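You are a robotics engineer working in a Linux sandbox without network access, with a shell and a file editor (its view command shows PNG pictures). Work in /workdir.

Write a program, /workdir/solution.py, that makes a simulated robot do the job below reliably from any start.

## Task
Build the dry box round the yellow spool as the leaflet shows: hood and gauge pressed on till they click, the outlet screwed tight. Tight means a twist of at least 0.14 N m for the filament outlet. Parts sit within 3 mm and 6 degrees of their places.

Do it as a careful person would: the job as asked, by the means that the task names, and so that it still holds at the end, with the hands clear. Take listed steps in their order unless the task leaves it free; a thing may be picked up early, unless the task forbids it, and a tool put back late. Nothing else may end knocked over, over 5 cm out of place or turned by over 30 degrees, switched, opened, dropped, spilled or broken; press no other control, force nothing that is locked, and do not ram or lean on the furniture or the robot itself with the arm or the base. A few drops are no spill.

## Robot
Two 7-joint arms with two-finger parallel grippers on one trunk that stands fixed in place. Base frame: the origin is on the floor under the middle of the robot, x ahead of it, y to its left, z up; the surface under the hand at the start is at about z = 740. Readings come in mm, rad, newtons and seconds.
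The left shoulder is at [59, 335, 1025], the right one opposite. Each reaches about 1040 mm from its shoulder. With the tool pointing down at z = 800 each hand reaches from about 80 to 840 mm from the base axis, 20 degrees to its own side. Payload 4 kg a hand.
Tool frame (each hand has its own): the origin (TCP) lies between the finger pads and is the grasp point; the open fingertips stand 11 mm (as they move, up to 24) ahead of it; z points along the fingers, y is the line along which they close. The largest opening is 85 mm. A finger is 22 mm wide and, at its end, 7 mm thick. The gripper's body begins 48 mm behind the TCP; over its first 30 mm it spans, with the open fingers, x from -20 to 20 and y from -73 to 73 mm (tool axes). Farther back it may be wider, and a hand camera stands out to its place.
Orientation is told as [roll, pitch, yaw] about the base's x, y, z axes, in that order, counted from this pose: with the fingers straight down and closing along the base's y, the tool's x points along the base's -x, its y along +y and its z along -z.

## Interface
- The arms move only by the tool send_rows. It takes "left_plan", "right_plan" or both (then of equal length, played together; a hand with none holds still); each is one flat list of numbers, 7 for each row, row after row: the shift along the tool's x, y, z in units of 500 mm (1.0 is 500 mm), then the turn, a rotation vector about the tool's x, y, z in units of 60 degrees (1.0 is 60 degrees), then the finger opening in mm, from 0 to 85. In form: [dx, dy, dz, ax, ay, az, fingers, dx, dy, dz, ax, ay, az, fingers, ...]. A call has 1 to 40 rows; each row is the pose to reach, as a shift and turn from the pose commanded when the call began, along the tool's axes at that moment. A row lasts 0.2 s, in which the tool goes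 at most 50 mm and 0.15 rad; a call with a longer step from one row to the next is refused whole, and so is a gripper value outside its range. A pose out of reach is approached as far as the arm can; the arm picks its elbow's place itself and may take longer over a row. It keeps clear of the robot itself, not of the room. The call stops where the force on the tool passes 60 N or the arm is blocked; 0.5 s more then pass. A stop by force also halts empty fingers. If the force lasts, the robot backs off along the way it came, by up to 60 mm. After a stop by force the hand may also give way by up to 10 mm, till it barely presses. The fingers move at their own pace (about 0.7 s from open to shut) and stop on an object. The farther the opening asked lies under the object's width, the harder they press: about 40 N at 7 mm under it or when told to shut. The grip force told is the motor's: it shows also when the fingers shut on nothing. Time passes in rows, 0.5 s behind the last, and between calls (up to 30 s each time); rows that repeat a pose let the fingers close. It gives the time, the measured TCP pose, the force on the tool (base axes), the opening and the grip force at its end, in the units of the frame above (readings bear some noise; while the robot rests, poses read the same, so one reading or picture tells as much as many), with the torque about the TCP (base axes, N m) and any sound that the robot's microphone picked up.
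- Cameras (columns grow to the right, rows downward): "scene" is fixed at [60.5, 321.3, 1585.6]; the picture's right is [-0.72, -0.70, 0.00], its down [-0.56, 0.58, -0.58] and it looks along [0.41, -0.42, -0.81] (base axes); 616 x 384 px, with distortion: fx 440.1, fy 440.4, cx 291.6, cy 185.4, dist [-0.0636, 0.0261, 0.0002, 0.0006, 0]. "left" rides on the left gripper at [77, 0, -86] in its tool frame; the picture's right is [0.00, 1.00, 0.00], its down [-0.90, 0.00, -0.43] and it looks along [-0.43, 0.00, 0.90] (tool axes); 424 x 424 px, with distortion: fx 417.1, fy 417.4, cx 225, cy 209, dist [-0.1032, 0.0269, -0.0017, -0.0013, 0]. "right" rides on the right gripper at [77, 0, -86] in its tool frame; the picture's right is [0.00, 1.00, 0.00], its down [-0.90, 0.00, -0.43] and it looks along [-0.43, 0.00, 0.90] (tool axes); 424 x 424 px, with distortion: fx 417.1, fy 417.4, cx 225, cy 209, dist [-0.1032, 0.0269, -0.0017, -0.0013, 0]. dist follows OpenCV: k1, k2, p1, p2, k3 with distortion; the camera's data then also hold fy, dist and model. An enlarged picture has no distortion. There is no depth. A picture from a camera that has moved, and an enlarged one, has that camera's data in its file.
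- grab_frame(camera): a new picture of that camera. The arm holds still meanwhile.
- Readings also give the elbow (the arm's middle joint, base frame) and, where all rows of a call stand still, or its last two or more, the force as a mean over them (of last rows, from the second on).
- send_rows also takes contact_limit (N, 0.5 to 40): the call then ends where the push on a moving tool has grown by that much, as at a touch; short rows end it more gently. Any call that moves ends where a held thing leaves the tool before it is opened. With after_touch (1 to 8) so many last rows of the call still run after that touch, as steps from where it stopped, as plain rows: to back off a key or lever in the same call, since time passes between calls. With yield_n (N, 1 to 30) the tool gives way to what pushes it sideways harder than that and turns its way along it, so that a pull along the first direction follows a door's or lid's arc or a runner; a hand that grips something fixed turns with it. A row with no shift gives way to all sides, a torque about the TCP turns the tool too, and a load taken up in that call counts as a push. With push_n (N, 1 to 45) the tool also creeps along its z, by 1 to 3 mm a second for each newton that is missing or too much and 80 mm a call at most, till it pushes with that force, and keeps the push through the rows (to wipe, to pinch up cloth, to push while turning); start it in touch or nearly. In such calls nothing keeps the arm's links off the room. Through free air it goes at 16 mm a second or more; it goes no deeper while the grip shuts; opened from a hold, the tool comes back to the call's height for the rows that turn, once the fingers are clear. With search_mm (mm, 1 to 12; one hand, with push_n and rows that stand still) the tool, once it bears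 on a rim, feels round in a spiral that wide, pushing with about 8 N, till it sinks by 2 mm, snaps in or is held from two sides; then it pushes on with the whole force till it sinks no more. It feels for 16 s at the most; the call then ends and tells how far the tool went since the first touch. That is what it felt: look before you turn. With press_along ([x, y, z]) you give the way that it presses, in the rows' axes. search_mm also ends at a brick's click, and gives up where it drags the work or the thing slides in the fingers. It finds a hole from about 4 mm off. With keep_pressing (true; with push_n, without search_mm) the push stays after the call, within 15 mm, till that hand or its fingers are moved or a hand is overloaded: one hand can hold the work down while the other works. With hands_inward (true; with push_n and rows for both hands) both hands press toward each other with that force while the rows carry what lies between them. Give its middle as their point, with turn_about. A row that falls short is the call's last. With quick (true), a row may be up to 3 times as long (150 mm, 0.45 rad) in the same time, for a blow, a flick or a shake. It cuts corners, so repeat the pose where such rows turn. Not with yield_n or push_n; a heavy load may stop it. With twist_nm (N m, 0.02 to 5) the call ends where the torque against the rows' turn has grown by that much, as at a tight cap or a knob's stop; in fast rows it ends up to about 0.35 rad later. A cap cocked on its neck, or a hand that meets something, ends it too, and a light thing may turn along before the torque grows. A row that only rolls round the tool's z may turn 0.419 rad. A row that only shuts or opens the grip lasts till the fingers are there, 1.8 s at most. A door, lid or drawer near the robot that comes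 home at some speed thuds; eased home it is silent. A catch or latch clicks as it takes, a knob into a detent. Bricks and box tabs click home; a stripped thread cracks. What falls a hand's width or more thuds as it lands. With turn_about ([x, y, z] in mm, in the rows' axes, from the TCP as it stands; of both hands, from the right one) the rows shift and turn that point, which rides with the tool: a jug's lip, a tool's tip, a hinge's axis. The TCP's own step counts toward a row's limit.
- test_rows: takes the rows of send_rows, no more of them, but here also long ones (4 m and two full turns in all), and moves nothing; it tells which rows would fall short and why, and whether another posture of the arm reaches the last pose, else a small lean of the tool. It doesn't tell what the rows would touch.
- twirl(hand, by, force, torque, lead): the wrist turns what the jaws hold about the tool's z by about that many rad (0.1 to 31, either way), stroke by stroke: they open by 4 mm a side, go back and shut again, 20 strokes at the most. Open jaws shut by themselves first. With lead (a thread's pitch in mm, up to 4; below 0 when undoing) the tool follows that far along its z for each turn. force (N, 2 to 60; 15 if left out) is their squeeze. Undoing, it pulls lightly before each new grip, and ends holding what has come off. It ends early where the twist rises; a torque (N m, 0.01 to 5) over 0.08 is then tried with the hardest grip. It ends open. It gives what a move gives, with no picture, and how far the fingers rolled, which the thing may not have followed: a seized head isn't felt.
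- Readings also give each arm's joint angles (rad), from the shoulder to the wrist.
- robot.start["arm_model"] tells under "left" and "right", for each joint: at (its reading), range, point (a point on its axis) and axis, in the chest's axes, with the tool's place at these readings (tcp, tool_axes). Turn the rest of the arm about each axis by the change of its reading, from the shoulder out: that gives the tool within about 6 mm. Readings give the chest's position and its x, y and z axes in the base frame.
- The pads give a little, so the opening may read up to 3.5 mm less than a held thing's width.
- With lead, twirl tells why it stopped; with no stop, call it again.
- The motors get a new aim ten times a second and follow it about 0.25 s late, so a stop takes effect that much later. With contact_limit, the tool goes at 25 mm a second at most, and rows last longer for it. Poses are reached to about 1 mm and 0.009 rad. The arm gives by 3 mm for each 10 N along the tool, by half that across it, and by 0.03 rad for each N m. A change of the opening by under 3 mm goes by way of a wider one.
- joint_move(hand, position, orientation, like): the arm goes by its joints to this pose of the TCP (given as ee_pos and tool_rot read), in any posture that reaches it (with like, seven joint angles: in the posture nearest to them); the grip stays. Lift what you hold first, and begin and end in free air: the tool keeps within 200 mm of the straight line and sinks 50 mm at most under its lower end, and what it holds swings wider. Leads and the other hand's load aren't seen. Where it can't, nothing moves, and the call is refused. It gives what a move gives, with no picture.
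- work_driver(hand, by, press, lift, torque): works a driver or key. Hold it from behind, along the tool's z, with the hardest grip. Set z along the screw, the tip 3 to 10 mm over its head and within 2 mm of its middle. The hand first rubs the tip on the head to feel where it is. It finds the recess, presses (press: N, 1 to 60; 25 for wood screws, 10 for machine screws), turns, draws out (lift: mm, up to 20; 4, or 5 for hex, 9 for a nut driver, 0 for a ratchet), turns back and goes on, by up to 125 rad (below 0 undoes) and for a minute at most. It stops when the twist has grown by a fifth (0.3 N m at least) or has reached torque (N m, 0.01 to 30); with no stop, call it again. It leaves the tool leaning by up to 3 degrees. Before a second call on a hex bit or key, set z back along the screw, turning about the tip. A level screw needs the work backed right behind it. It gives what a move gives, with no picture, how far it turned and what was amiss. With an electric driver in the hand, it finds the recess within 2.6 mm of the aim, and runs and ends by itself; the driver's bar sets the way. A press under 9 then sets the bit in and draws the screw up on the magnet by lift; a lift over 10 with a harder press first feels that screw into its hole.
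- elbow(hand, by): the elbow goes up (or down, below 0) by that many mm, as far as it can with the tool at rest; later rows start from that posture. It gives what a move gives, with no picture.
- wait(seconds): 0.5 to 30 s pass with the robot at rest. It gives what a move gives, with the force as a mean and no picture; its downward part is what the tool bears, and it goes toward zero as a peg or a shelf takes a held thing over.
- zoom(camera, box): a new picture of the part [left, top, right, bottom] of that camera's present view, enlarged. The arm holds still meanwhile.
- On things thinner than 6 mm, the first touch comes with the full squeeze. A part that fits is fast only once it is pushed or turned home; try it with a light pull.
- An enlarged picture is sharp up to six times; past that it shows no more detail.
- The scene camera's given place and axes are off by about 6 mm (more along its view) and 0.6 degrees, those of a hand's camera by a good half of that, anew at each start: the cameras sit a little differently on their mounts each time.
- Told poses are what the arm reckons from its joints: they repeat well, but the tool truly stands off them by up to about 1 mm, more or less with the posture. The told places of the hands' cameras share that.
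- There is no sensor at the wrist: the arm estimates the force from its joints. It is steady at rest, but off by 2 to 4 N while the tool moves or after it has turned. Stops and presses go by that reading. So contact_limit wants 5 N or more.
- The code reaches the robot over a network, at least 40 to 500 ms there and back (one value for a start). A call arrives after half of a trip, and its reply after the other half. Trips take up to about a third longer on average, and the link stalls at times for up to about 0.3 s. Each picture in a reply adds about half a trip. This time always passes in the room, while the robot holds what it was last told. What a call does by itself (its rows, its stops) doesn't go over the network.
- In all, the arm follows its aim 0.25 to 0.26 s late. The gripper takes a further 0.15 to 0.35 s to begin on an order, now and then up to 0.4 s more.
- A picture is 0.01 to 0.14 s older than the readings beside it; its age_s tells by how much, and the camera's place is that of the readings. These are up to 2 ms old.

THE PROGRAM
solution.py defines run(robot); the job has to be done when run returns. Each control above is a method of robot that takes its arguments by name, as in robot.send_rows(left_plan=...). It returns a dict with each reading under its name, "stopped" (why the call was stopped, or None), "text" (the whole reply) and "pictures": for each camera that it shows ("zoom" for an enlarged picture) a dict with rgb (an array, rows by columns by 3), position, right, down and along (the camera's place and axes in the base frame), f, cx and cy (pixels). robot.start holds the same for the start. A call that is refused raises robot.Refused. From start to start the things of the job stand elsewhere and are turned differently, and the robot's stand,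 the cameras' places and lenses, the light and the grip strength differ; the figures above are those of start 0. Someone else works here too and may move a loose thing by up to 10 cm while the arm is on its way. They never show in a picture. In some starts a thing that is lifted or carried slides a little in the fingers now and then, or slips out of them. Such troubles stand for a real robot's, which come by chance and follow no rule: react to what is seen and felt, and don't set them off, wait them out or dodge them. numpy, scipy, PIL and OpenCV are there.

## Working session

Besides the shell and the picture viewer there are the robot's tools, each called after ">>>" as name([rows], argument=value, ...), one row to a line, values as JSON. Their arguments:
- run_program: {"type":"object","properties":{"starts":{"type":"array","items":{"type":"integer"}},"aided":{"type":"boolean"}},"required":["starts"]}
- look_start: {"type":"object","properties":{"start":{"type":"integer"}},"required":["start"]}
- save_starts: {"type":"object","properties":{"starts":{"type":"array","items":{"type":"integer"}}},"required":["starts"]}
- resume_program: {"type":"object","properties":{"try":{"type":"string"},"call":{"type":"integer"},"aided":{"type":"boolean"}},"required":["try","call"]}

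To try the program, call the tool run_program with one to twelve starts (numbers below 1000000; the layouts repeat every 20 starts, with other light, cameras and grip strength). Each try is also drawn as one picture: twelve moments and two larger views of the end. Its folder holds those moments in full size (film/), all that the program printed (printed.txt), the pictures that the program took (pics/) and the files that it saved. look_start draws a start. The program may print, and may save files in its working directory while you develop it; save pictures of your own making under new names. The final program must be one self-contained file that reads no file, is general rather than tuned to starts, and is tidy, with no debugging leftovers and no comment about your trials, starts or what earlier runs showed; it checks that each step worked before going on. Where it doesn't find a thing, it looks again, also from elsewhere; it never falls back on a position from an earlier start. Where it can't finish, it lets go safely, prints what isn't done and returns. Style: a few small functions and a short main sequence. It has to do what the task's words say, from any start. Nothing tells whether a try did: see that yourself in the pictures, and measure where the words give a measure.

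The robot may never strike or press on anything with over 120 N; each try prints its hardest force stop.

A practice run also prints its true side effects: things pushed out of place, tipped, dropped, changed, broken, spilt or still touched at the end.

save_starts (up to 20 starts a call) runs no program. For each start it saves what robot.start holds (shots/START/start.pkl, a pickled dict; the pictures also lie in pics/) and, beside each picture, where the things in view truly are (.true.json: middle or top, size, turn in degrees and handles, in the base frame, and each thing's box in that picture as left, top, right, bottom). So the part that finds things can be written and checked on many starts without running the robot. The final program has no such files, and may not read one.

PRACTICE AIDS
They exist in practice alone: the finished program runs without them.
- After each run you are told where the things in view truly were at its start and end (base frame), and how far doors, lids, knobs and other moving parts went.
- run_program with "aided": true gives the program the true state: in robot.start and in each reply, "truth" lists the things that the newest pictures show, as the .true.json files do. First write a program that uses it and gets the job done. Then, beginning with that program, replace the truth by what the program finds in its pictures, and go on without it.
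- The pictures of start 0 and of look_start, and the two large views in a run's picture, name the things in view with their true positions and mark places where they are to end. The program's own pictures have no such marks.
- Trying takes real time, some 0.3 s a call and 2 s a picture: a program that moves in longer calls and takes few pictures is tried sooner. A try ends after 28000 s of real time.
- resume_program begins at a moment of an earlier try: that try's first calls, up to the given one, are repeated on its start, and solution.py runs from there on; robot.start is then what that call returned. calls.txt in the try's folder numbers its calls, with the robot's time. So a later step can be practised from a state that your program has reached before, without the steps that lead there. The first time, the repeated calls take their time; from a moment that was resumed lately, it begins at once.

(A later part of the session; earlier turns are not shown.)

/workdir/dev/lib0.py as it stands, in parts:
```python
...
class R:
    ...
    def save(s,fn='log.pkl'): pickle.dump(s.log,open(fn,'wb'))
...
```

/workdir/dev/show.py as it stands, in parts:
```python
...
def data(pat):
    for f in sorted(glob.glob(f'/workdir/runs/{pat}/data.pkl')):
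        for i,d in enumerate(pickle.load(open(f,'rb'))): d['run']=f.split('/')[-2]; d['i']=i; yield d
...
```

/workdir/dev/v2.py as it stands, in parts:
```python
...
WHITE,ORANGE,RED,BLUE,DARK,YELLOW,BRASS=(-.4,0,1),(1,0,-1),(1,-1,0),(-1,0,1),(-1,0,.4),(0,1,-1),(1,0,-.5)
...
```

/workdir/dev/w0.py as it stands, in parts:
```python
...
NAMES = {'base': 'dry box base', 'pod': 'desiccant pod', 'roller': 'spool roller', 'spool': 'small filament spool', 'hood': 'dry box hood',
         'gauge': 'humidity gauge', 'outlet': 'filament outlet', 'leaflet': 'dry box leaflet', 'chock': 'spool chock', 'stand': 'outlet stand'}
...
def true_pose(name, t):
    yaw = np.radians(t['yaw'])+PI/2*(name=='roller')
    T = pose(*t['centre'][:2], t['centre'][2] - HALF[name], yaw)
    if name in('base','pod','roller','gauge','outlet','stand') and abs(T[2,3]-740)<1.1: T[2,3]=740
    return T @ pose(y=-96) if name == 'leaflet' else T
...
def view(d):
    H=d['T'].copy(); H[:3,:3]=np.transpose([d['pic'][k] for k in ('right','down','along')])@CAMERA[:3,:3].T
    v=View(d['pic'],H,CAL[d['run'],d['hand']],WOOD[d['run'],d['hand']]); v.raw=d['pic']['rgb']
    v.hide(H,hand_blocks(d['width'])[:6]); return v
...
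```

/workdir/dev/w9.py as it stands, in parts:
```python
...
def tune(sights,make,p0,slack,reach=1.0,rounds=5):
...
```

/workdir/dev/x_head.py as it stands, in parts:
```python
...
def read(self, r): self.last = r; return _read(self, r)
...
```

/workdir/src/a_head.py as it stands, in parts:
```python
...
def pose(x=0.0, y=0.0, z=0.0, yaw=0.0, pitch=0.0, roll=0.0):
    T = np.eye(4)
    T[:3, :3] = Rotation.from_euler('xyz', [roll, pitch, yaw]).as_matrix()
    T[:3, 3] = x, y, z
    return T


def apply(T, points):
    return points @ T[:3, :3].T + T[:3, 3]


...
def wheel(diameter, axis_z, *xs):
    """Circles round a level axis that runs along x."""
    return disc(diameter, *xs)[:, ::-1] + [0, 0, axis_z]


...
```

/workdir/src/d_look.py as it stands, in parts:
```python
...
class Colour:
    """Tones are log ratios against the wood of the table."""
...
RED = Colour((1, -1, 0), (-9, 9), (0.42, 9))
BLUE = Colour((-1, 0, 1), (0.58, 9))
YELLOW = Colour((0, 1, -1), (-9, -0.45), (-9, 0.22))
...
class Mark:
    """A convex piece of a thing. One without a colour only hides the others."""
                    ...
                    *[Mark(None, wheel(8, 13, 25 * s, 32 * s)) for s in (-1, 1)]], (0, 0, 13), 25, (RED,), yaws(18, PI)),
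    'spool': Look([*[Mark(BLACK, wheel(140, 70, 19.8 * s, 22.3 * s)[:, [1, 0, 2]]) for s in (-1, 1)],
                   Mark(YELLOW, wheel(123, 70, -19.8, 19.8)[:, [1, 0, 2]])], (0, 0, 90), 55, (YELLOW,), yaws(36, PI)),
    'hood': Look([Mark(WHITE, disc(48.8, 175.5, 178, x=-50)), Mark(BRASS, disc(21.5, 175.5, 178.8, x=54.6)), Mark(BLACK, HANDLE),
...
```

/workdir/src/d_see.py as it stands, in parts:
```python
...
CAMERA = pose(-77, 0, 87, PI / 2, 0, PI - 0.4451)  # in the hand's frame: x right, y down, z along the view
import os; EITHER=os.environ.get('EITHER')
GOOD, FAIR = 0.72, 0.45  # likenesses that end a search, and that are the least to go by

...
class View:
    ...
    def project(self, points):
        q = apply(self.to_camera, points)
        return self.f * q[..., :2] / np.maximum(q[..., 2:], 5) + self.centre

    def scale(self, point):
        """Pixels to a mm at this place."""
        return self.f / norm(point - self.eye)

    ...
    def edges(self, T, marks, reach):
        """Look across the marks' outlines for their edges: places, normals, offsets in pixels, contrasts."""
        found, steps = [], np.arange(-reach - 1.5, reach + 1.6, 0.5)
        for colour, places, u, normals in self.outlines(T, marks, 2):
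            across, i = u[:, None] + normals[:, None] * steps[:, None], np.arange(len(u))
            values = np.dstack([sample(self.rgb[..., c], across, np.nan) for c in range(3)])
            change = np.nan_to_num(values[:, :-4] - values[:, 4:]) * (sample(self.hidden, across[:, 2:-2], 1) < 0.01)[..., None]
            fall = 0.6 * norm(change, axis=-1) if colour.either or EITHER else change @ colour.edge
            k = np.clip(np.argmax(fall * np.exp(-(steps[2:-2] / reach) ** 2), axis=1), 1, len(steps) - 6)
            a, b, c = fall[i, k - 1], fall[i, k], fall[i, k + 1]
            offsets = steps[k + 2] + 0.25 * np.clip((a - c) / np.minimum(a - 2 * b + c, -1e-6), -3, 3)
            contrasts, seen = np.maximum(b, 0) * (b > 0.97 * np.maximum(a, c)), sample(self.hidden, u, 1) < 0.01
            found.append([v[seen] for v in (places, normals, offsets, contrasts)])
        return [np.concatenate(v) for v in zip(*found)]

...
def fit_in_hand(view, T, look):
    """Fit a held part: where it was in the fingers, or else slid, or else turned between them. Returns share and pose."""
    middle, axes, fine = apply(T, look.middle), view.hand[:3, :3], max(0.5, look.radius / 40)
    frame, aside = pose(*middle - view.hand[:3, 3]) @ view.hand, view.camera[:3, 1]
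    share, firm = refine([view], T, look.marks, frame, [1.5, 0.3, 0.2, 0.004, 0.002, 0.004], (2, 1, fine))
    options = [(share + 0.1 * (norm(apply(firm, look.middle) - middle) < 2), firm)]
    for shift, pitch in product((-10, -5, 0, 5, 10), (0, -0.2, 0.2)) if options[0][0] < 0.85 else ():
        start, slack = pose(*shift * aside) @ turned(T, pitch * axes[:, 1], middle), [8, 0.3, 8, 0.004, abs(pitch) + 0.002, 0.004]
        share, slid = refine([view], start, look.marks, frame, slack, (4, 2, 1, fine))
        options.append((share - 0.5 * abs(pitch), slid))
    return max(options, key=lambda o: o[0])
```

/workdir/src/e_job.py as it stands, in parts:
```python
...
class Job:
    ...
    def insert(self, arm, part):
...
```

```bash
cd /workdir/dev; for f in w0 w1 w7 w9 w10 w11; do echo "=== $f"; cat $f.py; done; ls ../runs | tr '\n' ' '
```

```text
=== w0
import sys,pickle,time,types,os
sys.path.insert(0,'/workdir/dev')
from show import data
from vis0 import save
for f in ('a_head','b_arm','c_parts','d_look','d_see'): exec(open(f'/workdir/src/{f}.py').read())
np.set_printoptions(precision=2,suppress=True,linewidth=200)
NAMES = {'base': 'dry box base', 'pod': 'desiccant pod', 'roller': 'spool roller', 'spool': 'small filament spool', 'hood': 'dry box hood',
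         'gauge': 'humidity gauge', 'outlet': 'filament outlet', 'leaflet': 'dry box leaflet', 'chock': 'spool chock', 'stand': 'outlet stand'}
HALF={'base':20,'pod':9,'roller':13,'spool':70,'hood':100,'gauge':9.5,'outlet':14,'leaflet':133,'stand':7,'chock':13}
def true_pose(name, t):
    yaw = np.radians(t['yaw'])+PI/2*(name=='roller')
    T = pose(*t['centre'][:2], t['centre'][2] - HALF[name], yaw)
    if name in('base','pod','roller','gauge','outlet','stand') and abs(T[2,3]-740)<1.1: T[2,3]=740
    return T @ pose(y=-96) if name == 'leaflet' else T
CAL=pickle.load(open('/tmp/cal.pkl','rb'))
for a,b in (('031_start12','026_start12'),('032_start11','026_start11')): CAL[a,'right']=CAL[b,'right']
D=list(data('02[56]*'))+list(data('03[12]*')); WOOD={}
for d in D:
    if d['tag']=='survey': WOOD.setdefault((d['run'],d['hand']),[]).append(d['pic']['rgb'][90:300:3,100:320:3].reshape(-1,3))
for k,v in WOOD.items():
    v=np.concatenate(v[:2]).astype(float); r=v[:,0]/(v[:,2]+1); WOOD[k]=np.median(v[(r>1.3)&(r<2.6)],0)
def view(d):
    H=d['T'].copy(); H[:3,:3]=np.transpose([d['pic'][k] for k in ('right','down','along')])@CAMERA[:3,:3].T
    v=View(d['pic'],H,CAL[d['run'],d['hand']],WOOD[d['run'],d['hand']]); v.raw=d['pic']['rgb']
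    v.hide(H,hand_blocks(d['width'])[:6]); return v
def drawm(v,T,marks,im=None,col=(0,255,0),text=''):
    im=np.ascontiguousarray(np.clip(255*(v.raw/255)**.8,0,255).astype(np.uint8)) if im is None else im
    r=max(1.7,.8*v.scale(apply(T,marks[0].points.mean(0))))
    for c,_,u,n in v.outlines(T,marks,r):
        fit,shade=v.map(c); a=sample(fit,u-r*n); b=np.clip((sample(shade,u-r*n,-9)-sample(shade,u+r*n,9))/.25,0,1); h=sample(v.hidden,u,1)
        for p,x,y,z in zip(u,a,b,h): cv2.circle(im,(int(np.clip(p[0],-999,999)),int(np.clip(p[1],-999,999))),1,(128,128,128) if z>.5 else (255,0,0) if x<.5 else (0,0,255) if y<.5 else (0,255,0),-1)
    cv2.putText(im,text,(2,14),0,.45,(255,0,255)); return im
from lay import layout
def leaflet(d):
    lf=Thing('leaflet'); ts=[t for t in layout(int(d['run'].split('start')[1])%20)+[t for e in D if e['run']==d['run'] for t in e['truth']] if 'leaflet' in t['name']]
    lf.T=true_pose('leaflet',ts[0]) if ts else pose(790,0,740,-PI/2); return lf

def crop(im,v,T,look,size=320):
    u=v.project(apply(T,np.concatenate([m.points for m in look.marks]))); c=(u.min(0)+u.max(0))/2; r=min(np.ptp(u,axis=0).max()*.6+4,212); c=np.clip(c,r,424-r)
    return cv2.resize(im[int(c[1]-r):int(c[1]+r),int(c[0]-r):int(c[0]+r)],(size,size),interpolation=cv2.INTER_NEAREST)
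def shown(v,T,look,text):
    im=crop(drawm(v,T,look.marks),v,T,look); cv2.putText(im,text,(2,14),0,.45,(255,0,255)); return im
def heldview(d):
    v=view(d); v.hidden[:]=0; v.hide(v.hand,[b for i,b in enumerate(hand_blocks(d['width'])[:6])]); return v
=== w1
exec(open('/workdir/dev/w0.py').read())
# survey search, upright only
names=sys.argv[1].split(','); tags=sys.argv[2].split(','); ims=[]
for name in names:
    look=LOOKS[name]; TP,FP,MISS,E=[],[],[],[]; t0=time.time(); n=0; BEST={}
    for d in D:
        if d['tag'] not in tags or d['load'] or d['tag']=='survey' and d['i']>16 or d['tag']!='survey' and d['name']!=name or d['run']>'03': continue
        v=view(d); n+=1
        ts=[true_pose(name,t) for t in d['truth'] if t['name']==NAMES[name]]
        lf=leaflet(d)
        allowed=lambda p: (lf.top(np.linspace(v.eye,p,30),0)<np.linspace(v.eye,p,30)[:,2]).all()
        got=list(search(v,look,TABLE+KINDS[name].rest,(0,),allowed)); hit=set()
        for s,T in got:
            ds=[norm((T-X)[:3,3]) for X in ts]
            if ds and min(ds)<8: X=ts[int(np.argmin(ds))]; TP.append(s); hit.add(int(np.argmin(ds))); E.append([*(T-X)[:3,3],np.degrees(wrap(2*(yaw_of(T)-yaw_of(X)))/2)*(len(look.headings)>1),np.degrees(norm(lean_of(T)))]); k=(d['run'],tuple(X[:2,3]//9)); BEST[k]=max(BEST.get(k,0),s)
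            else:
                FP.append(s)
                if s>.5: ims.append((s,drawm(v,T,look.marks,text=f'FP {name} {s:.2f} {d["run"][9:]}:{d["i"]} {min(ds,default=0):.0f}')))
        for i,X in enumerate(ts):
            u=v.project(apply(X,np.array(look.patch)))
            if i not in hit and (u>25).all() and (u<399).all() and not v.hidden[int(u[1]),int(u[0])]: MISS.append((d['run'][9:],d['i'])); ims.append((0,drawm(v,X,look.marks,col=(255,0,0),text=f'miss {name} {d["run"][9:]}:{d["i"]}')))
    E=np.array(E or [[0]*5]); TP=TP or [0]; print(name,'n',n,'s/view %.2f'%((time.time()-t0)/n),'TP',len(TP),np.percentile(TP,[0,5,25,50]),'best',np.sort(list(BEST.values()))[:4],len(BEST),'FP',np.sort(FP)[::-1][:6],'miss',len(MISS),'sd',E.std(0),'max',abs(E).max(0))
ims.sort(key=lambda o:-o[0]); save('/tmp/m.png',[i for _,i in ims[:6]+ims[6:][::-1][:6]],4)
=== w7
exec(open('/workdir/dev/w0.py').read())
from dataclasses import replace
ims=[]; base,parts=kit(); ORDER=[p.name for p in parts]
for load in sys.argv[1].split(','):
  for tag in ('near','seat'):
    R=[]
    for d in D:
        if d['tag']!=tag or d['load']!=load: continue
        name=d['name']; v=view(d); v.strict=.05; v.hide(v.hand@d['grip'],[m.points for m in LOOKS[load].marks]); ts=[t for t in d['truth'] if t['name']==NAMES[name]]
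        if not ts: continue
        X=true_pose(name,ts[0]); covers=[]
        if name=='hood': X[2,3]=750
        for t in d['truth']:
            for n in ORDER:
                if t['name']==NAMES[n] and (n=='gauge')==(name=='hood') and n not in('hood','outlet') and norm((true_pose(n,t)-X)[:2,3])<60 and norm(t['centre']-v.hand[:3,3])>(70 if n=='spool' else 30) and t['centre'][2]>755:
                    covers+=[Mark(None,apply(inv(X)@true_pose(n,t),m.points)) for m in LOOKS[n].marks]
        look=replace(LOOKS[name],marks=LOOKS[name].marks+covers,loose=False)
        s,T=settle(v,X@pose(1.5,-1,0,.01),look); seat=[p for p in parts if p.name==load][0].seats[0][:3,3]
        doubt=refine([v],T,look.marks,pose(*apply(T,seat),yaw_of(T)),[8,8,1e-3,1e-4,1e-4,.2],(.6,))[1]
        R.append((s,v,T,look,f'{load} {s:.2f} {d["run"][9:]}:{d["i"]}',[*((apply(T,seat)-apply(X,seat))@v.hand[:3,:3])[:2],np.degrees(wrap(yaw_of(T)-yaw_of(X))),*doubt[:2],np.degrees(doubt[5])]))
    if not R: continue
    R.sort(key=lambda r:r[0]); E=np.array([r[5] for r in R]); print(load,tag,len(R),np.percentile([r[0] for r in R],[0,10,50,90]),'mean',E.mean(0),'sd',E.std(0)[:3],'max',abs(E).max(0))
    ims+=[shown(v,T,look,t) for s,v,T,look,t,_ in (R[0],R[len(R)//2])]
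save('/tmp/m.png',ims,4)
=== w9
exec(open('/workdir/dev/w0.py').read())
from dataclasses import replace
def tune(sights,make,p0,slack,reach=1.0,rounds=5):
    p=np.array(p0,float); Ts=[T for v,T in sights]
    for it in range(rounds):
        marks=make(p); A=np.zeros((len(p),len(p))); b=np.zeros(len(p)); rs=[]
        for i,(v,_) in enumerate(sights):
            Ts[i]=T=refine([v],Ts[i],marks,pose(*apply(Ts[i],marks[0].points.mean(0))),slack,(2,1) if it==0 else (1,))[0]
            sc=v.scale(apply(T,marks[0].points.mean(0))); pl,n,off,c=v.edges(T,marks,max(2,reach*sc)); u=v.project(pl)
            if len(u)<10: continue
            def support(ms,TT):
                U=[v.project(apply(TT,m.points)) for m in ms if m.colour]; U0=[v.project(apply(T,m.points)) for m in marks if m.colour]
                h0=np.array([(n@x.T).max(1) for x in U0]); k=abs(h0-(u*n).sum(1)).argmin(0); return (np.array([(n@x.T).max(1) for x in U])-h0)[k,np.arange(len(u))]
            Jp=np.transpose([support(make(p+.05*e),T)/.05 for e in np.eye(len(p))]); Jx=np.transpose([support(marks,pose(*T[:3,3])@M@pose(*-T[:3,3])@T)/.05 for M in (pose(.05),pose(0,.05),pose(yaw=.0005))])
            w=c**2/(c**2+.001)/(1+(off/sc/.4)**2)/sc**2*min(1,sc/2)**2; H=np.linalg.inv((Jx.T*w)@Jx+1e-3*np.eye(3)); P=lambda Y:Y-Jx@H@(Jx.T*w)@Y
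            A+=(P(Jp).T*w)@P(Jp); b+=(P(Jp).T*w)@P(off); rs+=list((abs(off)/sc)[c>.05])
        p+=np.linalg.solve(A+3*np.eye(len(p)),b); print(p,'+-',np.sqrt(np.diag(np.linalg.inv(A+1e-3*np.eye(len(p)))))*.4,'median res %.3f'%np.median(rs))
    return p,Ts
if __name__=='__main__':
    S=[]
    for d in D:
        if d['run']>'03' or d['tag'] not in('near','far') and not(d['tag']=='survey' and d['i']<16) or d['load'] not in(None,'pod','roller','spool') or not d['load'] and d['tag']!='survey' and d['name'] not in('pod','roller'): continue
        t=[t for t in d['truth'] if t['name']==NAMES['base']]
        if not t: continue
        v=view(d); X=true_pose('base',t[0]); u=v.project(X[:3,3])
        if (u<50).any() or (u>374).any(): continue
        if d['load']: v.hide(v.hand@d['grip'],[m.points for m in LOOKS[d['load']].marks])
        S.append((v,X))
    cov=LOOKS['base'].marks[1:]
    make=lambda p:[Mark(DARK,np.r_[block(p[0],p[1],p[2],p[3]-p[4]),block(p[0]-2*p[4],p[1]-2*p[4],p[3],p[3]),block(p[0]-2*p[2],p[1]-2*p[2],0,0)]),*cov]
    print(len(S)); p,Ts=tune(S,make,[167,83,1,10,1],[8,8,1e-3,1e-4,1e-4,.2],rounds=6)
    E=np.array([((T-X)[:3,3]@v.hand[:3,:3])[:2] for (v,X),T in zip(S,Ts) if v.scale(X[:3,3])>1.4]); print(len(E),E.mean(0),E.std(0),abs(E).max(0))
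=== w10
exec(open('/workdir/dev/w0.py').read())
ims=[]; rng=np.random.default_rng(0)
for name in sys.argv[1].split(','):
    look=LOOKS[name]; R=[]; B=[]; t0=time.time()
    for d in D:
        if d['tag']!='held' or d['load']!=name or abs(d['width']-KINDS[name].width)>3: continue
        v=view(d); G=v.hand@inv(pose(*KINDS[name].grasp))
        if name=='hood': G=v.hand@d['grip']
        s,T=fit_in_hand(v,G,look); mid=np.array([0,0,HALF[name]]); c=apply(T,mid)
        t=min([t for t in d['truth'] if t['name']==NAMES[name]],key=lambda t:norm(t['centre']-c),default=None)
        if t is None: continue
        g=inv(v.hand)@T; e=(c-t['centre'])@v.hand[:3,:3]; tilt=abs(t['tilt']-90*(name in('roller','spool')))
        R.append((s,v,T,f'{name} {s:.2f} {d["run"][9:]}:{d["i"]}',[*e,np.degrees(np.arcsin(g[0,2]))*(name!='spool')],tilt))
        if len(B)<16 and tilt<3:
            a=rng.uniform(0,2*PI); r=rng.uniform(3,11); P=pose(*v.hand[:3,:3]@[r*np.cos(a),0,r*np.sin(a)])@turned(T,v.hand[:3,1]*rng.uniform(-.2,.2)*(len(B)%4==3)*(name!='hood'),c)
            s2,T2=fit_in_hand(v,P,look); B.append([s2,*((apply(T2,mid)-c)@v.hand[:3,:3])[[0,2]],np.degrees(np.arcsin((inv(T)@T2)[0,2]))*(name!='spool')])
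    R.sort(key=lambda r:r[0]); E=np.array([r[4] for r in R]); print(name,len(R),np.percentile([r[0] for r in R],[0,10,50,90]),'mean',E.mean(0),'sd',E.std(0),'t %.2f'%((time.time()-t0)/(len(R)+len(B))))
    for r in R:
        if abs(np.array(r[4][:3])).max()>1.9 or abs(r[4][3])>1.5 or r[5]>2: print('    ',r[3],np.array(r[4]),r[5])
    B=np.array(B); print('  slid: min share %.2f'%B[:,0].min(),'x',B[:,1].round(1),'\n     pitch',B[:,3].round(1))
    ims+=[shown(v,T,look,t) for s,v,T,t,*_ in (R[0],R[1])]
save('/tmp/m.png',ims,4)
=== w11
exec(open('/workdir/dev/w0.py').read())
ims=[]; name=sys.argv[1]; look=LOOKS[name]
for d in D:
    if d['tag']!='held' or d['load']!=name or abs(d['width']-KINDS[name].width)>3: continue
    v=view(d); G=v.hand@inv(pose(*KINDS[name].grasp)); frame=pose(*apply(G,look.middle)-v.hand[:3,3])@v.hand
    s,T=refine([v],G,look.marks,frame,[1.5,.3,.2,.004,.002,.004],(2,1,max(.5,look.radius/40))); im=np.ascontiguousarray(np.clip(255*(v.raw/255)**.8,0,255).astype(np.uint8))
    pl,n,off,c=v.edges(T,look.marks,max(2,max(.5,look.radius/40)*v.scale(frame[:3,3])))
    for p,cc in zip(v.project(pl)[::2],c[::2]): cv2.circle(im,(int(round(p[0])),int(round(p[1]))),0,(0,255,0) if cc>.03 else (255,0,0),-1)
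    cv2.putText(im,f'{s:.2f} {d["run"][9:]}:{d["i"]}',(2,14),0,.45,(255,0,255)); ims.append(im)
save('/tmp/m.png',ims[int(sys.argv[2])::int(sys.argv[3])][:9],3)
002_start4 003_start4 004_start4 005_start4 006_start4 007_start4 008_start4 009_start4 010_start4 011_start4 012_start4 013_start4 014_start4 015_start4 016_start4 017_start4 018_start4 019_start4 020_start4 021_start4 022_start4 023_start4 024_start0 024_start17 025_start0 025_start13 025_start3 026_start1 026_start10 026_start11 026_start12 026_start14 026_start2 026_start4 026_start5 026_start6 026_start7 026_start8 026_start9 027_start12 027_start2 028_start5 029_start5 030_start5 031_start12 032_start11 
```

```bash
cd /workdir/dev; cat v4.py; echo ======; grep -n "def \|^class " d_see_old.py; cat show.py; cat fake.py
```

```text
exec(open('/workdir/dev/v2.py').read().split("\nif __name__")[0])
FING={k:[view(d) for d in D if (d['run'],d['hand'])==k and d['tag']=='fingers'] for k in CAL if k[0]!='024_start0'}
OBS=[]
for d in D:
    if d['tag'] in('survey','far','near') and not d['load'] and d['run']!='024_start0':
        for t in d['truth']:
            for name in ('gauge','pod','roller'):
                if t['name']==NAMES[name] and t['centre'][2]<755:
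                    v=view(d); T=true_pose(name,t); u=v.project(T[:3,3])
                    if (u<30).any() or (u>394).any(): continue
                    m,share,_=refine([(v,T)],MARKS[name],[5,5,.01,1e-4,1e-4,.1 if name=='roller' else 1e-4],(4,2,1,.5))
                    if share>.45: c=apply(T@m,np.array([0,0,15.])); OBS.append((d['tag'],(d['run'],d['hand']),v.hand,apply(inv(v.camera),c),apply(T,np.array([0,0,15.]))))
def score(C):
    E={}
    for tag,k,H,q,c in OBS:
        cam=H@C[k]; r=cam[:3,:3]@q; p=cam[:3,3]+r*(c[2]-cam[2,3])/r[2]; E.setdefault(tag,[]).append(((p-c)@H[:3,:3])[:2])
    return ' '.join(f'{t} {np.mean(e,0)} {np.std(e,0)}' for t,e in E.items())
def pads(hw=10.948,hw2=10.948,r=4.82,th=6.6,yin=42.6,edge=(-1,0,.3)):
    a=np.linspace(0,PI/2,7); prof=[(s*(hw-r+r*np.cos(t)),-11+r-r*np.sin(t)) for s in(-1,1) for t in a]+[(-hw2,22),(hw2,22)]
    kn=[block(24,12,1,34,0,s*54.5) for s in(-1,1)]+[block(40,32,22,50,0,s*57) for s in(-1,1)]
    return [Mark(apply(inv(CAMERA),np.array([[x,s*y,z] for x,z in prof for y in (yin,yin+th)])),edge,[apply(inv(CAMERA),k) for k in kn]) for s in(-1,1)]
C0=dict(CAL); INIT={}
for k,vs in FING.items():
    for v in vs: v.hidden[:]=0; v.camera=v.hand@CAMERA
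    INIT[k]=calibrate(vs)[0]
for kw,rs in (({},.006),):
    C={}; R=[]
    for k,vs in FING.items():
        S=pose(*INIT[k][:3,3]); m=refine([(v,v.camera@S) for v in vs],pads(**kw),[4,4,4,rs,rs,rs],(2,1,.5,.4,.4))[0]; C[k]=CAMERA@inv(S@m); R.append(Rotation.from_matrix(m[:3,:3]).as_rotvec()*1e3)
    print(kw,rs,np.mean(R,0),np.std(R,0),score(C))
    if not kw and rs==.006: pickle.dump({**C,**{('024_start0',h):C['025_start0',h] for h in('left','right')}},open('/tmp/cal.pkl','wb'))
======
3:def hull(pixels):
7:def paint(image, pixels, value=1.0):
12:def sample(image, pixels, outside=np.nan):
16:class View:
19:    def __init__(self, arm, picture):
27:    def project(self, points):
31:    def scale(self, point):
35:    def outline(self, points, spacing=4):
48:    def edges(self, T, marks, reach):
69:def refine(sights, marks, slack, reaches):
import sys,pickle,glob,numpy as np,cv2
sys.path.insert(0,'/workdir/dev')
from vis0 import save
def data(pat):
    for f in sorted(glob.glob(f'/workdir/runs/{pat}/data.pkl')):
        for i,d in enumerate(pickle.load(open(f,'rb'))): d['run']=f.split('/')[-2]; d['i']=i; yield d
if __name__=='__main__':
    pat,cond,n,step=sys.argv[1],sys.argv[2],int(sys.argv[3]),int(sys.argv[4]); size=int(sys.argv[5]) if len(sys.argv)>5 else 320
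    D=[d for d in data(pat) if eval(cond,d)][::step][:n]; ims=[]
    for d in D:
        im=cv2.resize(d['pic']['rgb'],(size,size),interpolation=cv2.INTER_AREA).copy(); cv2.putText(im,f"{d['run'][9:]}:{d['i']} {d['tag']} {d['name']}",(2,12),0,.4,(0,255,0)); ims.append(im)
    save('/tmp/m.png',ims,1280//size)
"""kinematic stand-in for the robot, to catch coding errors before a try"""
import sys,pickle,runpy,time,numpy as np
from scipy.spatial.transform import Rotation as Rot
sys.path.insert(0,'/workdir/dev'); from lay import layout
G=runpy.run_path('/workdir/solution.py',run_name='x'); G=G['run'].__globals__
s=int(sys.argv[1]); st=pickle.load(open(f'/workdir/shots/{s}/start.pkl','rb')); TR=layout(s); st['truth']=TR
class Fake:
    class Refused(Exception): pass
    start=st
    def __init__(f): f.T={h:G['pose'](*st[h+'_ee_pos'],*st[h+'_tool_rot'][::-1]) for h in('left','right')}; f.w={'left':85,'right':85}; f.t=0; f.n=0
    def out(f,text=''):
        o={'stopped':None,'text':text,'time':round(f.t,1),'truth':TR,'pictures':{'zoom':None}}
        for h,T in f.T.items():
            sd=1 if h=='left' else -1; psi=(G['yaw_of'](T)-np.arctan2(T[1,3]-330*sd,T[0,3]-60))%(2*np.pi)
            o.update({h+'_ee_pos':list(T[:3,3]),h+'_tool_rot':list(Rot.from_matrix(T[:3,:3]).as_euler('xyz')),h+'_contact_force':[0,0,0],h+'_gripper_width':f.w[h],h+'_joint angles':[0]*6+[sd*(np.pi-psi)]})
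        return o
    def zoom(f,**k): return f.out()
    def joint_move(f,hand,position,orientation,like): f.T[hand]=G['pose'](*position,orientation[2]); return f.out()
    def twirl(f,**k): return {**f.out('twist'),'fingers rolled':0}
    def send_rows(f,**k):
        h=[x for x in k if 'plan' in x][0][:-5]; r=np.reshape(k[h+'_plan'],(-1,7)); assert len(r)<=40
        d=np.diff(np.r_[np.zeros((1,7)),r],axis=0); assert np.linalg.norm(d[:,:3],axis=1).max()*500<=50.01,d
        R=Rot.from_rotvec(np.r_[np.zeros((1,3)),r[:,3:6]*np.pi/3]); assert (R[:-1].inv()*R[1:]).magnitude().max()<=.15
        D=np.eye(4); D[:3,3]=r[-1,:3]*500*[-1,1,-1]; D[:3,:3]=Rot.from_rotvec(r[-1,3:6]*np.pi/3*[-1,1,-1]).as_matrix(); f.T[h]=f.T[h]@D; f.w[h]=r[-1,6] or f.w[h]-17; f.t+=len(r)*.2+.5
        return f.out()
J=G['Job']; RT=[]
def lower(j,arm,part,target,entry): arm.go(target@np.linalg.inv(arm.grip)); arm.heard=['snap']; return 0
def seated(j,arm,part): part.T=part.host.T@part.seat@(np.eye(4)); TR[:]=[t for t in TR]; 
def spot(j,arm,t,near): return True
def route(j,arm,goal,f=J.route):
    w=f(j,arm,goal)
    if arm.load: RT.append(f'{arm.load.name[:3]} {int((w@arm.grip)[:,2,3].max()-740)}/{int(np.mean((w@arm.grip)[:,2,3])-740)}')
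    return w
J.lower,J.check_seated,J.check_grip,J.spot,J.route=lower,seated,lambda j,a:None,spot,route
t=time.time(); f=Fake(); G['_run'](G['Spy'](f)); print(s,'sim',round(f.t),'cpu',round(time.time()-t),RT,[l[5:].split(' t ')[0] for l in G['LOG'] if l.startswith('PICK') and ('False' in l or int(l.split('cost ')[1].split()[0])>110)])
```

```bash
cd /workdir/dev; cat vis0.py | head -30; python show.py '026*' "tag=='held' and name=='spool'" 6 3 424; python - <<'E'
import sys; sys.path.insert(0,'.')
from show import data
for d in data('026_start1'):
    if d['tag']=='held' and d['name']=='spool': print([t for t in d['truth'] if 'spool' in t['name'] and 'small' in t['name']], d['width'])
E
```

```text
import numpy as np, cv2, pickle
from scipy.spatial.transform import Rotation as Rot
from scipy.optimize import least_squares
from scipy.ndimage import map_coordinates, gaussian_filter
ANOM=Rot.from_matrix([[0,1,0],[-.9026,0,-.4305],[-.4305,0,.9026]]).as_matrix()
class View:
    def __init__(s,pic,mount=np.zeros(6),hand=None,tool=None):
        s.rgb=pic['rgb'].astype(np.float32); s.pic=pic; s.hand=hand; s.tool=tool
        s.C0=np.array(pic['position'],float); s.A0=Rot.from_matrix(np.array([pic['right'],pic['down'],pic['along']])).as_matrix()
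        if tool is not None:
            s.R=s.A0.T@ANOM; s.p=tool[0]; s.Ctold=s.C0; s.C0=s.p+s.R@[77,0,-87]
        s.f=pic['f']; s.c=np.array([pic['cx'],pic['cy']]); s.set(mount)
    def set(s,m):
        s.C=s.C0+m[:3]@s.A0; s.A=Rot.from_rotvec(np.asarray(m[3:6])/100).as_matrix()@s.A0
        s.dc=m[6] if len(m)>6 else 0
    def project(s,P):
        q=(P-s.C)@s.A.T; return q[...,:2]/q[...,2:]*s.f+s.c+s.dc
    def ray(s,u):
        u=(np.asarray(u,float)-s.c-s.dc)/s.f; return np.concatenate([u,np.ones_like(u[...,:1])],-1)@s.A
    def onplane(s,u,z):
        d=s.ray(u); return s.C+d*((z-s.C[2])/d[...,2:])
def place(P,pose):
    return P@Rot.from_euler('z',pose[3]).as_matrix().T+pose[:3]
def box(l,w,z0,z1,x=0,y=0): return np.array([[x+a*l/2,y+b*w/2,z] for a in(-1,1) for b in(-1,1) for z in(z0,z1)])
def disc(d,*zs,x=0,y=0,n=48):
    a=np.arange(n)*2*np.pi/n
    return np.array([[x+d/2*np.cos(t),y+d/2*np.sin(t),z] for z in zs for t in a])
def outline(v,W,spacing=4):
    """indices i,j, fraction, outward normal"""
    u=v.project(W); h=cv2.convexHull(u.astype(np.float32),returnPoints=False)[:,0]; k=np.roll(h,-1)
```

View /tmp/m.png

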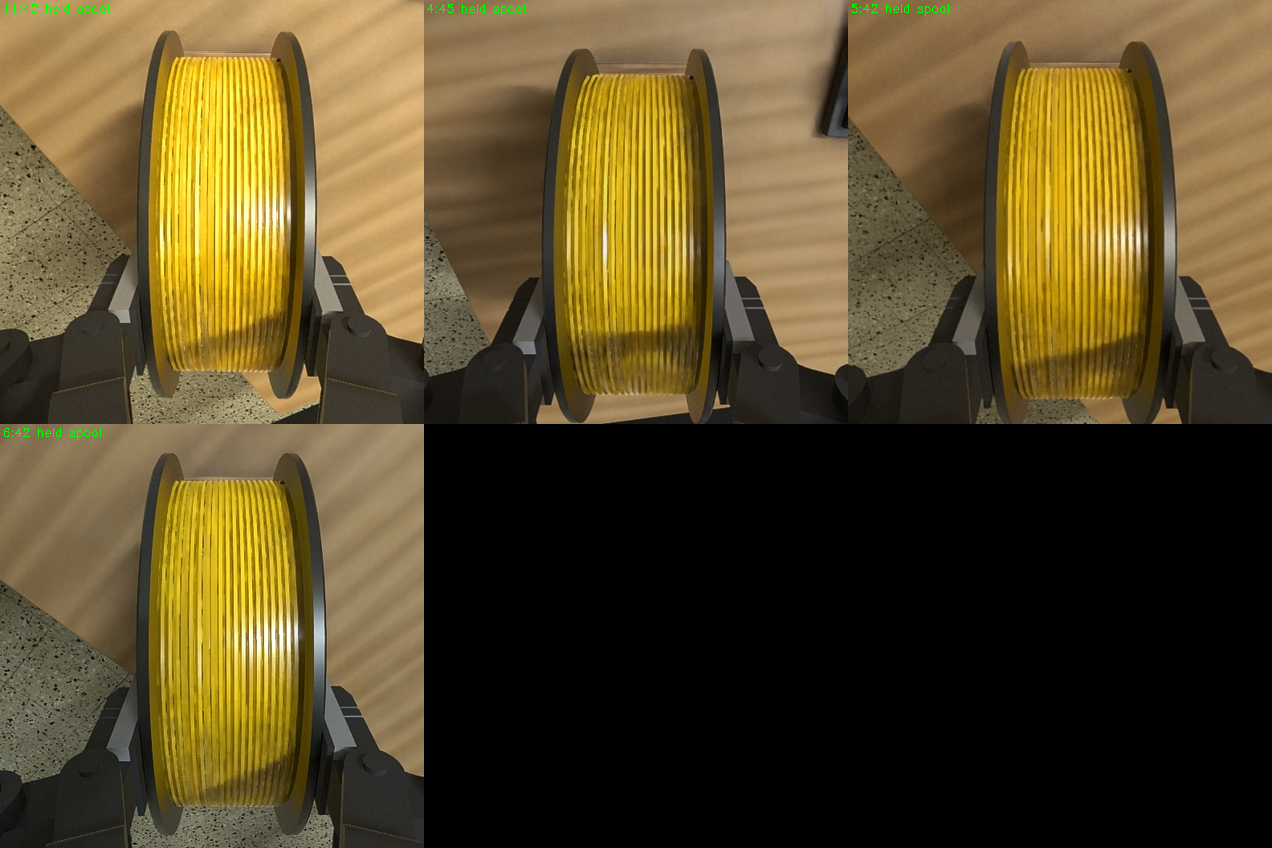

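```bash
cd /workdir/dev; sed -i 's/slack,(2,1) if it==0 else (1,))\[0\]/slack,(2,1) if it==0 else (1,))[1]/' w9.py
cat > w12.py <<'E'
exec(open('/workdir/dev/w9.py').read().split("if __name__")[0])
S=[]; look=LOOKS['spool']
for d in D:
    if d['run']>'03': continue
    t=[t for t in d['truth'] if t['name']==NAMES['spool']]
    if not t: continue
    if d['tag']=='near' and d['name']=='spool' and not d['load']: v=view(d); X=true_pose('spool',t[0])
    elif d['tag']=='held' and d['load']=='spool' and len(sys.argv)>1: v=view(d); X=v.hand@inv(pose(0,0,128)); X[:3,3]+=t[0]['centre']-apply(X,np.array([0,0,70.]))
    else: continue
    S.append((v,X))
print(len(S),t)
w=lambda dia,a,b: wheel(dia,70,a,b)[:,[1,0,2]]
make=lambda p:[*[Mark(BLACK,w(p[0],p[2]*s,p[1]*s)) for s in(-1,1)],Mark(YELLOW,w(p[3],-p[2],p[2]))]
p,Ts=tune(S,make,[140,22,19.6,123],[3,3,.5,.01,.001,.02],reach=1.5,rounds=8)
ims=[]
for (v,X),T in list(zip(S,Ts))[::max(1,len(S)//6)][:6]:
    im=np.ascontiguousarray(np.clip(255*(v.raw/255)**.8,0,255).astype(np.uint8)); pl,n,off,c=v.edges(T,make(p),max(2,1.*v.scale(T[:3,3]+[0,0,100])))
    for q,cc in zip(v.project(pl)[::2],c[::2]): cv2.circle(im,(int(round(q[0])),int(round(q[1]))),0,(0,255,0) if cc>.03 else (255,0,0),-1)
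    ims.append(im)
E=np.array([(apply(T,np.array([0,0,70.]))-apply(X,np.array([0,0,70.])))@v.hand[:3,:3] for (v,X),T in zip(S,Ts)]); print(E.mean(0),E.std(0))
save('/tmp/m.png',ims,3)
E
python w12.py; python w12.py held
```

```text
6 [{'name': 'small filament spool', 'centre': [478.0, 202.0, 817.0], 'size': [140.0, 140.0, 44.0], 'yaw': -22.0, 'tilt': 90, 'foot_top_z': [747.0, 887.0]}]
[139.98  21.97  19.81 122.67] +- [0.14 0.02 0.02 0.1 ] median res 0.174
[139.89  21.95  19.95 122.38] +- [0.12 0.02 0.02 0.08] median res 0.146
[139.8   21.95  20.03 122.16] +- [0.12 0.02 0.01 0.07] median res 0.124
[139.77  21.95  20.07 122.01] +- [0.11 0.01 0.01 0.06] median res 0.122
[139.73  21.96  20.09 121.93] +- [0.11 0.01 0.01 0.05] median res 0.121
[139.67  21.97  20.1  121.89] +- [0.11 0.01 0.01 0.05] median res 0.120
[139.63  21.98  20.11 121.88] +- [0.11 0.01 0.01 0.05] median res 0.123
[139.61  21.98  20.11 121.87] +- [0.11 0.01 0.01 0.05] median res 0.121
[-0.01 -0.38 -0.07] [0.58 0.46 0.35]
24 [{'name': 'small filament spool', 'centre': [478.0, 202.0, 817.0], 'size': [140.0, 140.0, 44.0], 'yaw': -22.0, 'tilt': 90, 'foot_top_z': [747.0, 887.0]}]
[139.98  22.    19.64 122.84] +- [0.04 0.01 0.02 0.03] median res 0.137
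[139.97  21.99  19.69 122.73] +- [0.04 0.01 0.02 0.02] median res 0.129
[139.96  21.99  19.76 122.64] +- [0.04 0.01 0.01 0.02] median res 0.127
[139.96  21.98  19.83 122.58] +- [0.04 0.01 0.01 0.02] median res 0.124
[139.94  21.98  19.9  122.53] +- [0.04 0.01 0.01 0.02] median res 0.123
[139.89  21.98  19.97 122.48] +- [0.04 0.01 0.01 0.02] median res 0.121
[139.85  21.98  20.03 122.45] +- [0.04 0.01 0.01 0.02] median res 0.122
[139.8   21.98  20.08 122.42] +- [0.04 0.01 0.01 0.02] median res 0.123
[ 0.03 -0.04 -0.16] [0.47 0.58 0.4 ]
```

View /tmp/m.png

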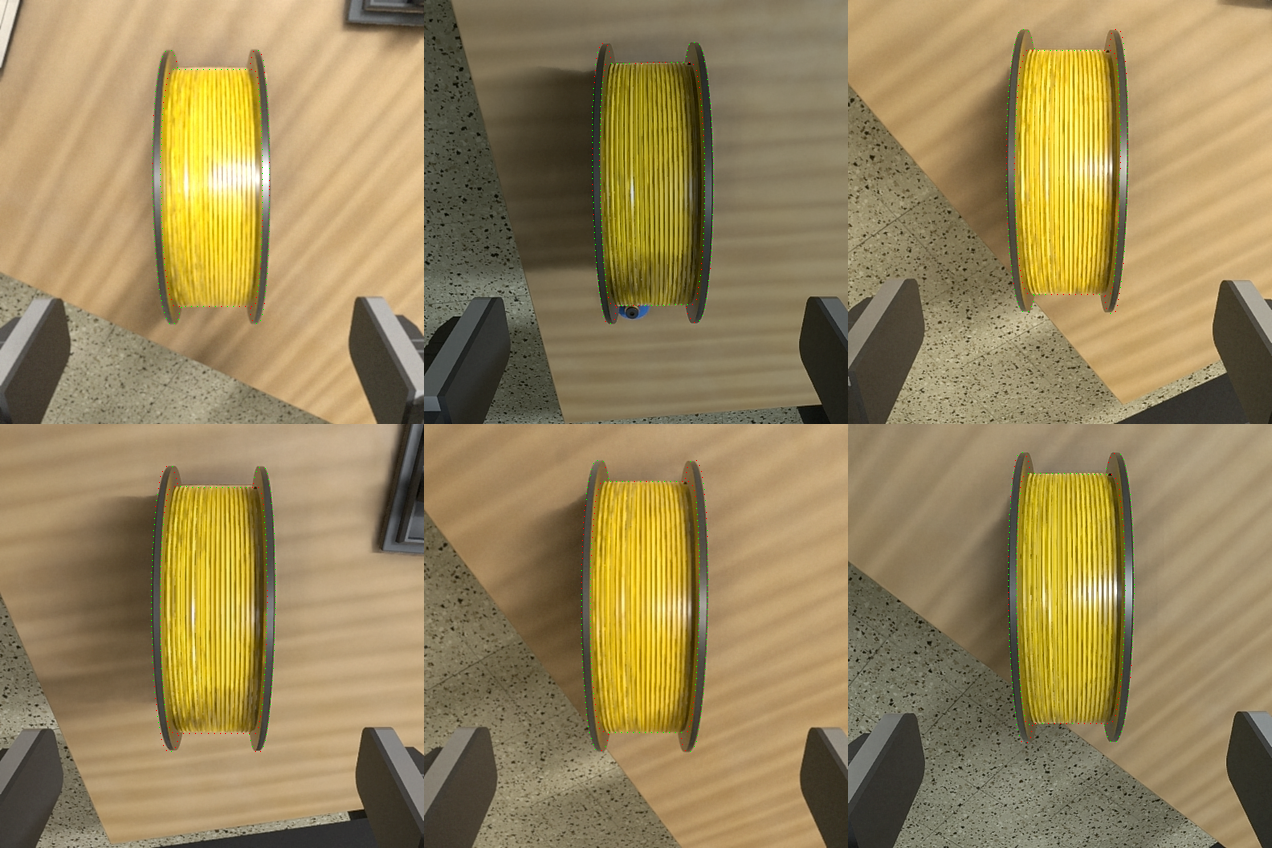

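```bash
cd /workdir/src; python - <<'E'
import re
s=open('d_look.py').read()
s=s.replace("wheel(140, 70, 19.8 * s, 22.3 * s)","wheel(139.8, 70, 20 * s, 22 * s)").replace("wheel(123, 70, -19.8, 19.8)","wheel(122.3, 70, -20, 20)")
s=s.replace("BLUE = Colour((-1, 0, 1), (0.58, 9))","BLUE = Colour((-1, 0, 1), (0.58, 9), either=True)")
open('d_look.py','w').write(s)
s=open('d_see.py').read()
s=s.replace("import os; EITHER=os.environ.get('EITHER')\n","").replace("colour.either or EITHER","colour.either")
s=s.replace("[1.5, 0.3, 0.2, 0.004, 0.002, 0.004], (2, 1, fine))","[1.5, 0.5, 0.2, 0.008, 0.002, 0.004], (2, 1, fine))").replace("[8, 0.3, 8, 0.004, abs(pitch) + 0.002, 0.004]","[8, 0.5, 8, 0.008, abs(pitch) + 0.002, 0.004]")
open('d_see.py','w').write(s)
E
cd ../dev; python w10.py spool,outlet,hood,pod,roller,gauge
```

```text
spool 18 [0.32 0.4  0.51 0.6 ] mean [-0.29  0.22  0.21  0.  ] sd [0.77 0.58 0.57 0.  ] t 0.66
     spool 0.38 3:43 [-2.62  0.43  1.47  0.  ] 0
  slid: min share 0.34 x [ 0.1  0.1  0.  -0.1  2.9  1.5 -0.2 -3.5 -0.   0.   0.  -0.  -3.4 -0.5  0.1  3.4] 
     pitch [-0.  0.  0. -0.  0. -0.  0.  0.  0. -0.  0. -0. -0.  0.  0.  0.]
outlet 10 [0.76 0.77 0.83 0.89] mean [ 0.    0.1  -0.09 -0.  ] sd [0.41 0.35 0.34 0.01] t 0.38
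  slid: min share 0.62 x [0.2 0.1 0.1 0.4 0.3 0.2 0.2 0.2 0.  0. ] 
     pitch [ 0.   0.   0.   0.6  0.  -0.  -0.   0.2 -0.  -0. ]
hood 18 [0.51 0.51 0.54 0.67] mean [-0.16 -0.23  0.28 -0.01] sd [0.45 0.31 0.51 0.05] t 0.52
  slid: min share 0.22 x [ 0.1  0.1  0.  -0.   1.2  1.3 -0.  -0.  -0.   0.   0.  -0.1 -0.   0.   0.   0. ] 
     pitch [-0.  -0.1 -0.   0.   0.  -0.   0.   0.   0.  -0.  -0.   0.  -0.  -0.  -0.  -0. ]
pod 31 [0.77 0.79 0.88 0.93] mean [-0.68 -0.08 -0.1   0.02] sd [0.43 0.58 0.47 0.03] t 0.28
  slid: min share 0.63 x [-0.  -0.1 -0.1 -0.  -0.1 -0.1 -0.1 -0.2 -0.1 -0.   0.  -0.   0.  -0.   0.   0.4] 
     pitch [ 0.   0.1  0.  -0.   0.   0.   0.   0.3  0.  -0.   0.   0.1  0.   0.1  0.   0.2]
roller 54 [0.59 0.66 0.77 0.81] mean [-0.28 -0.15  0.66  2.53] sd [0.52 0.43 0.48 6.04] t 0.35
     roller 0.64 14:41 [ 0.26 -0.63  1.62 16.99] 17
     roller 0.64 14:40 [-0.41 -0.4   0.58 17.06] 17
     roller 0.66 14:43 [ 0.64 -0.13  0.99 17.05] 17
     roller 0.67 13:35 [-0.31  0.19  1.26 17.12] 17
     roller 0.71 13:33 [-0.5  -0.14  0.84 17.1 ] 17
     roller 0.71 13:30 [-0.39 -0.47  0.26 16.74] 16
     roller 0.71 13:32 [-1.23 -0.03  0.75 17.1 ] 16
     roller 0.73 14:38 [ 0.13 -0.49  1.59 17.  ] 16
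  slid: min share 0.57 x [-0.  -0.1 -0.1  0.1 -0.  -0.   0.1  0.1  0.1  0.1  0.  -0.1  0.  -0.   0.   0.1] 
     pitch [-0.  -0.  -0.  -0.4 -0.  -0.  -0.   0.  -0.   0.   0.   0.4  0.   0.   0.  -0.2]
gauge 14 [0.71 0.72 0.78 0.85] mean [ 0.03 -0.04 -0.77  0.02] sd [0.32 0.34 0.5  0.03] t 0.35
  slid: min share 0.62 x [-0.   0.1  0.1  0.2  0.1  0.2  0.2 -0.7  0.   0.   0.1  0.1 -0.  -0. ] 
     pitch [-0.  -0.  -0.  -0.4  0.   0.  -0.   2.3 -0.   0.  -0.  -0.2 -0.  -0. ]
```

```bash
cd /workdir/dev; python w11.py hood 0 3; python w1.py hood,spool,pod,gauge survey; cp /tmp/m.png /tmp/m2.png; python w11.py hood 0 3
```

```text
hood n 60 s/view 0.69 TP 16 [0.34 0.54 0.77 0.84] best [0.34 0.6  0.77 0.8 ] 12 FP [0.43 0.42 0.41 0.4  0.39 0.39] miss 12 sd [1.18 0.74 0.   2.63 0.  ] max [ 2.39  1.51  0.   10.28  0.  ]
spool n 60 s/view 0.16 TP 25 [0.52 0.61 0.71 0.77] best [0.69 0.71 0.73 0.76] 15 FP [0.81 0.73 0.7  0.7  0.69 0.67] miss 9 sd [1.54 1.11 0.05 0.51 0.  ] max [4.18 2.52 0.1  1.31 0.  ]
pod n 60 s/view 0.08 TP 42 [0.52 0.71 0.83 0.91] best [0.79 0.9  0.91 0.91] 15 FP [0.98 0.98 0.98 0.98 0.98 0.98] miss 0 sd [1.04 1.28 0.   0.   0.  ] max [3.82 3.51 0.   0.   0.  ]
gauge n 60 s/view 0.09 TP 47 [0.52 0.69 0.88 0.97] best [0.97 0.97 0.97 0.97] 15 FP [0.98 0.98 0.98 0.97 0.95 0.95] miss 0 sd [1.57 1.56 0.   0.   0.  ] max [6.07 5.38 0.   0.   0.  ]
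```

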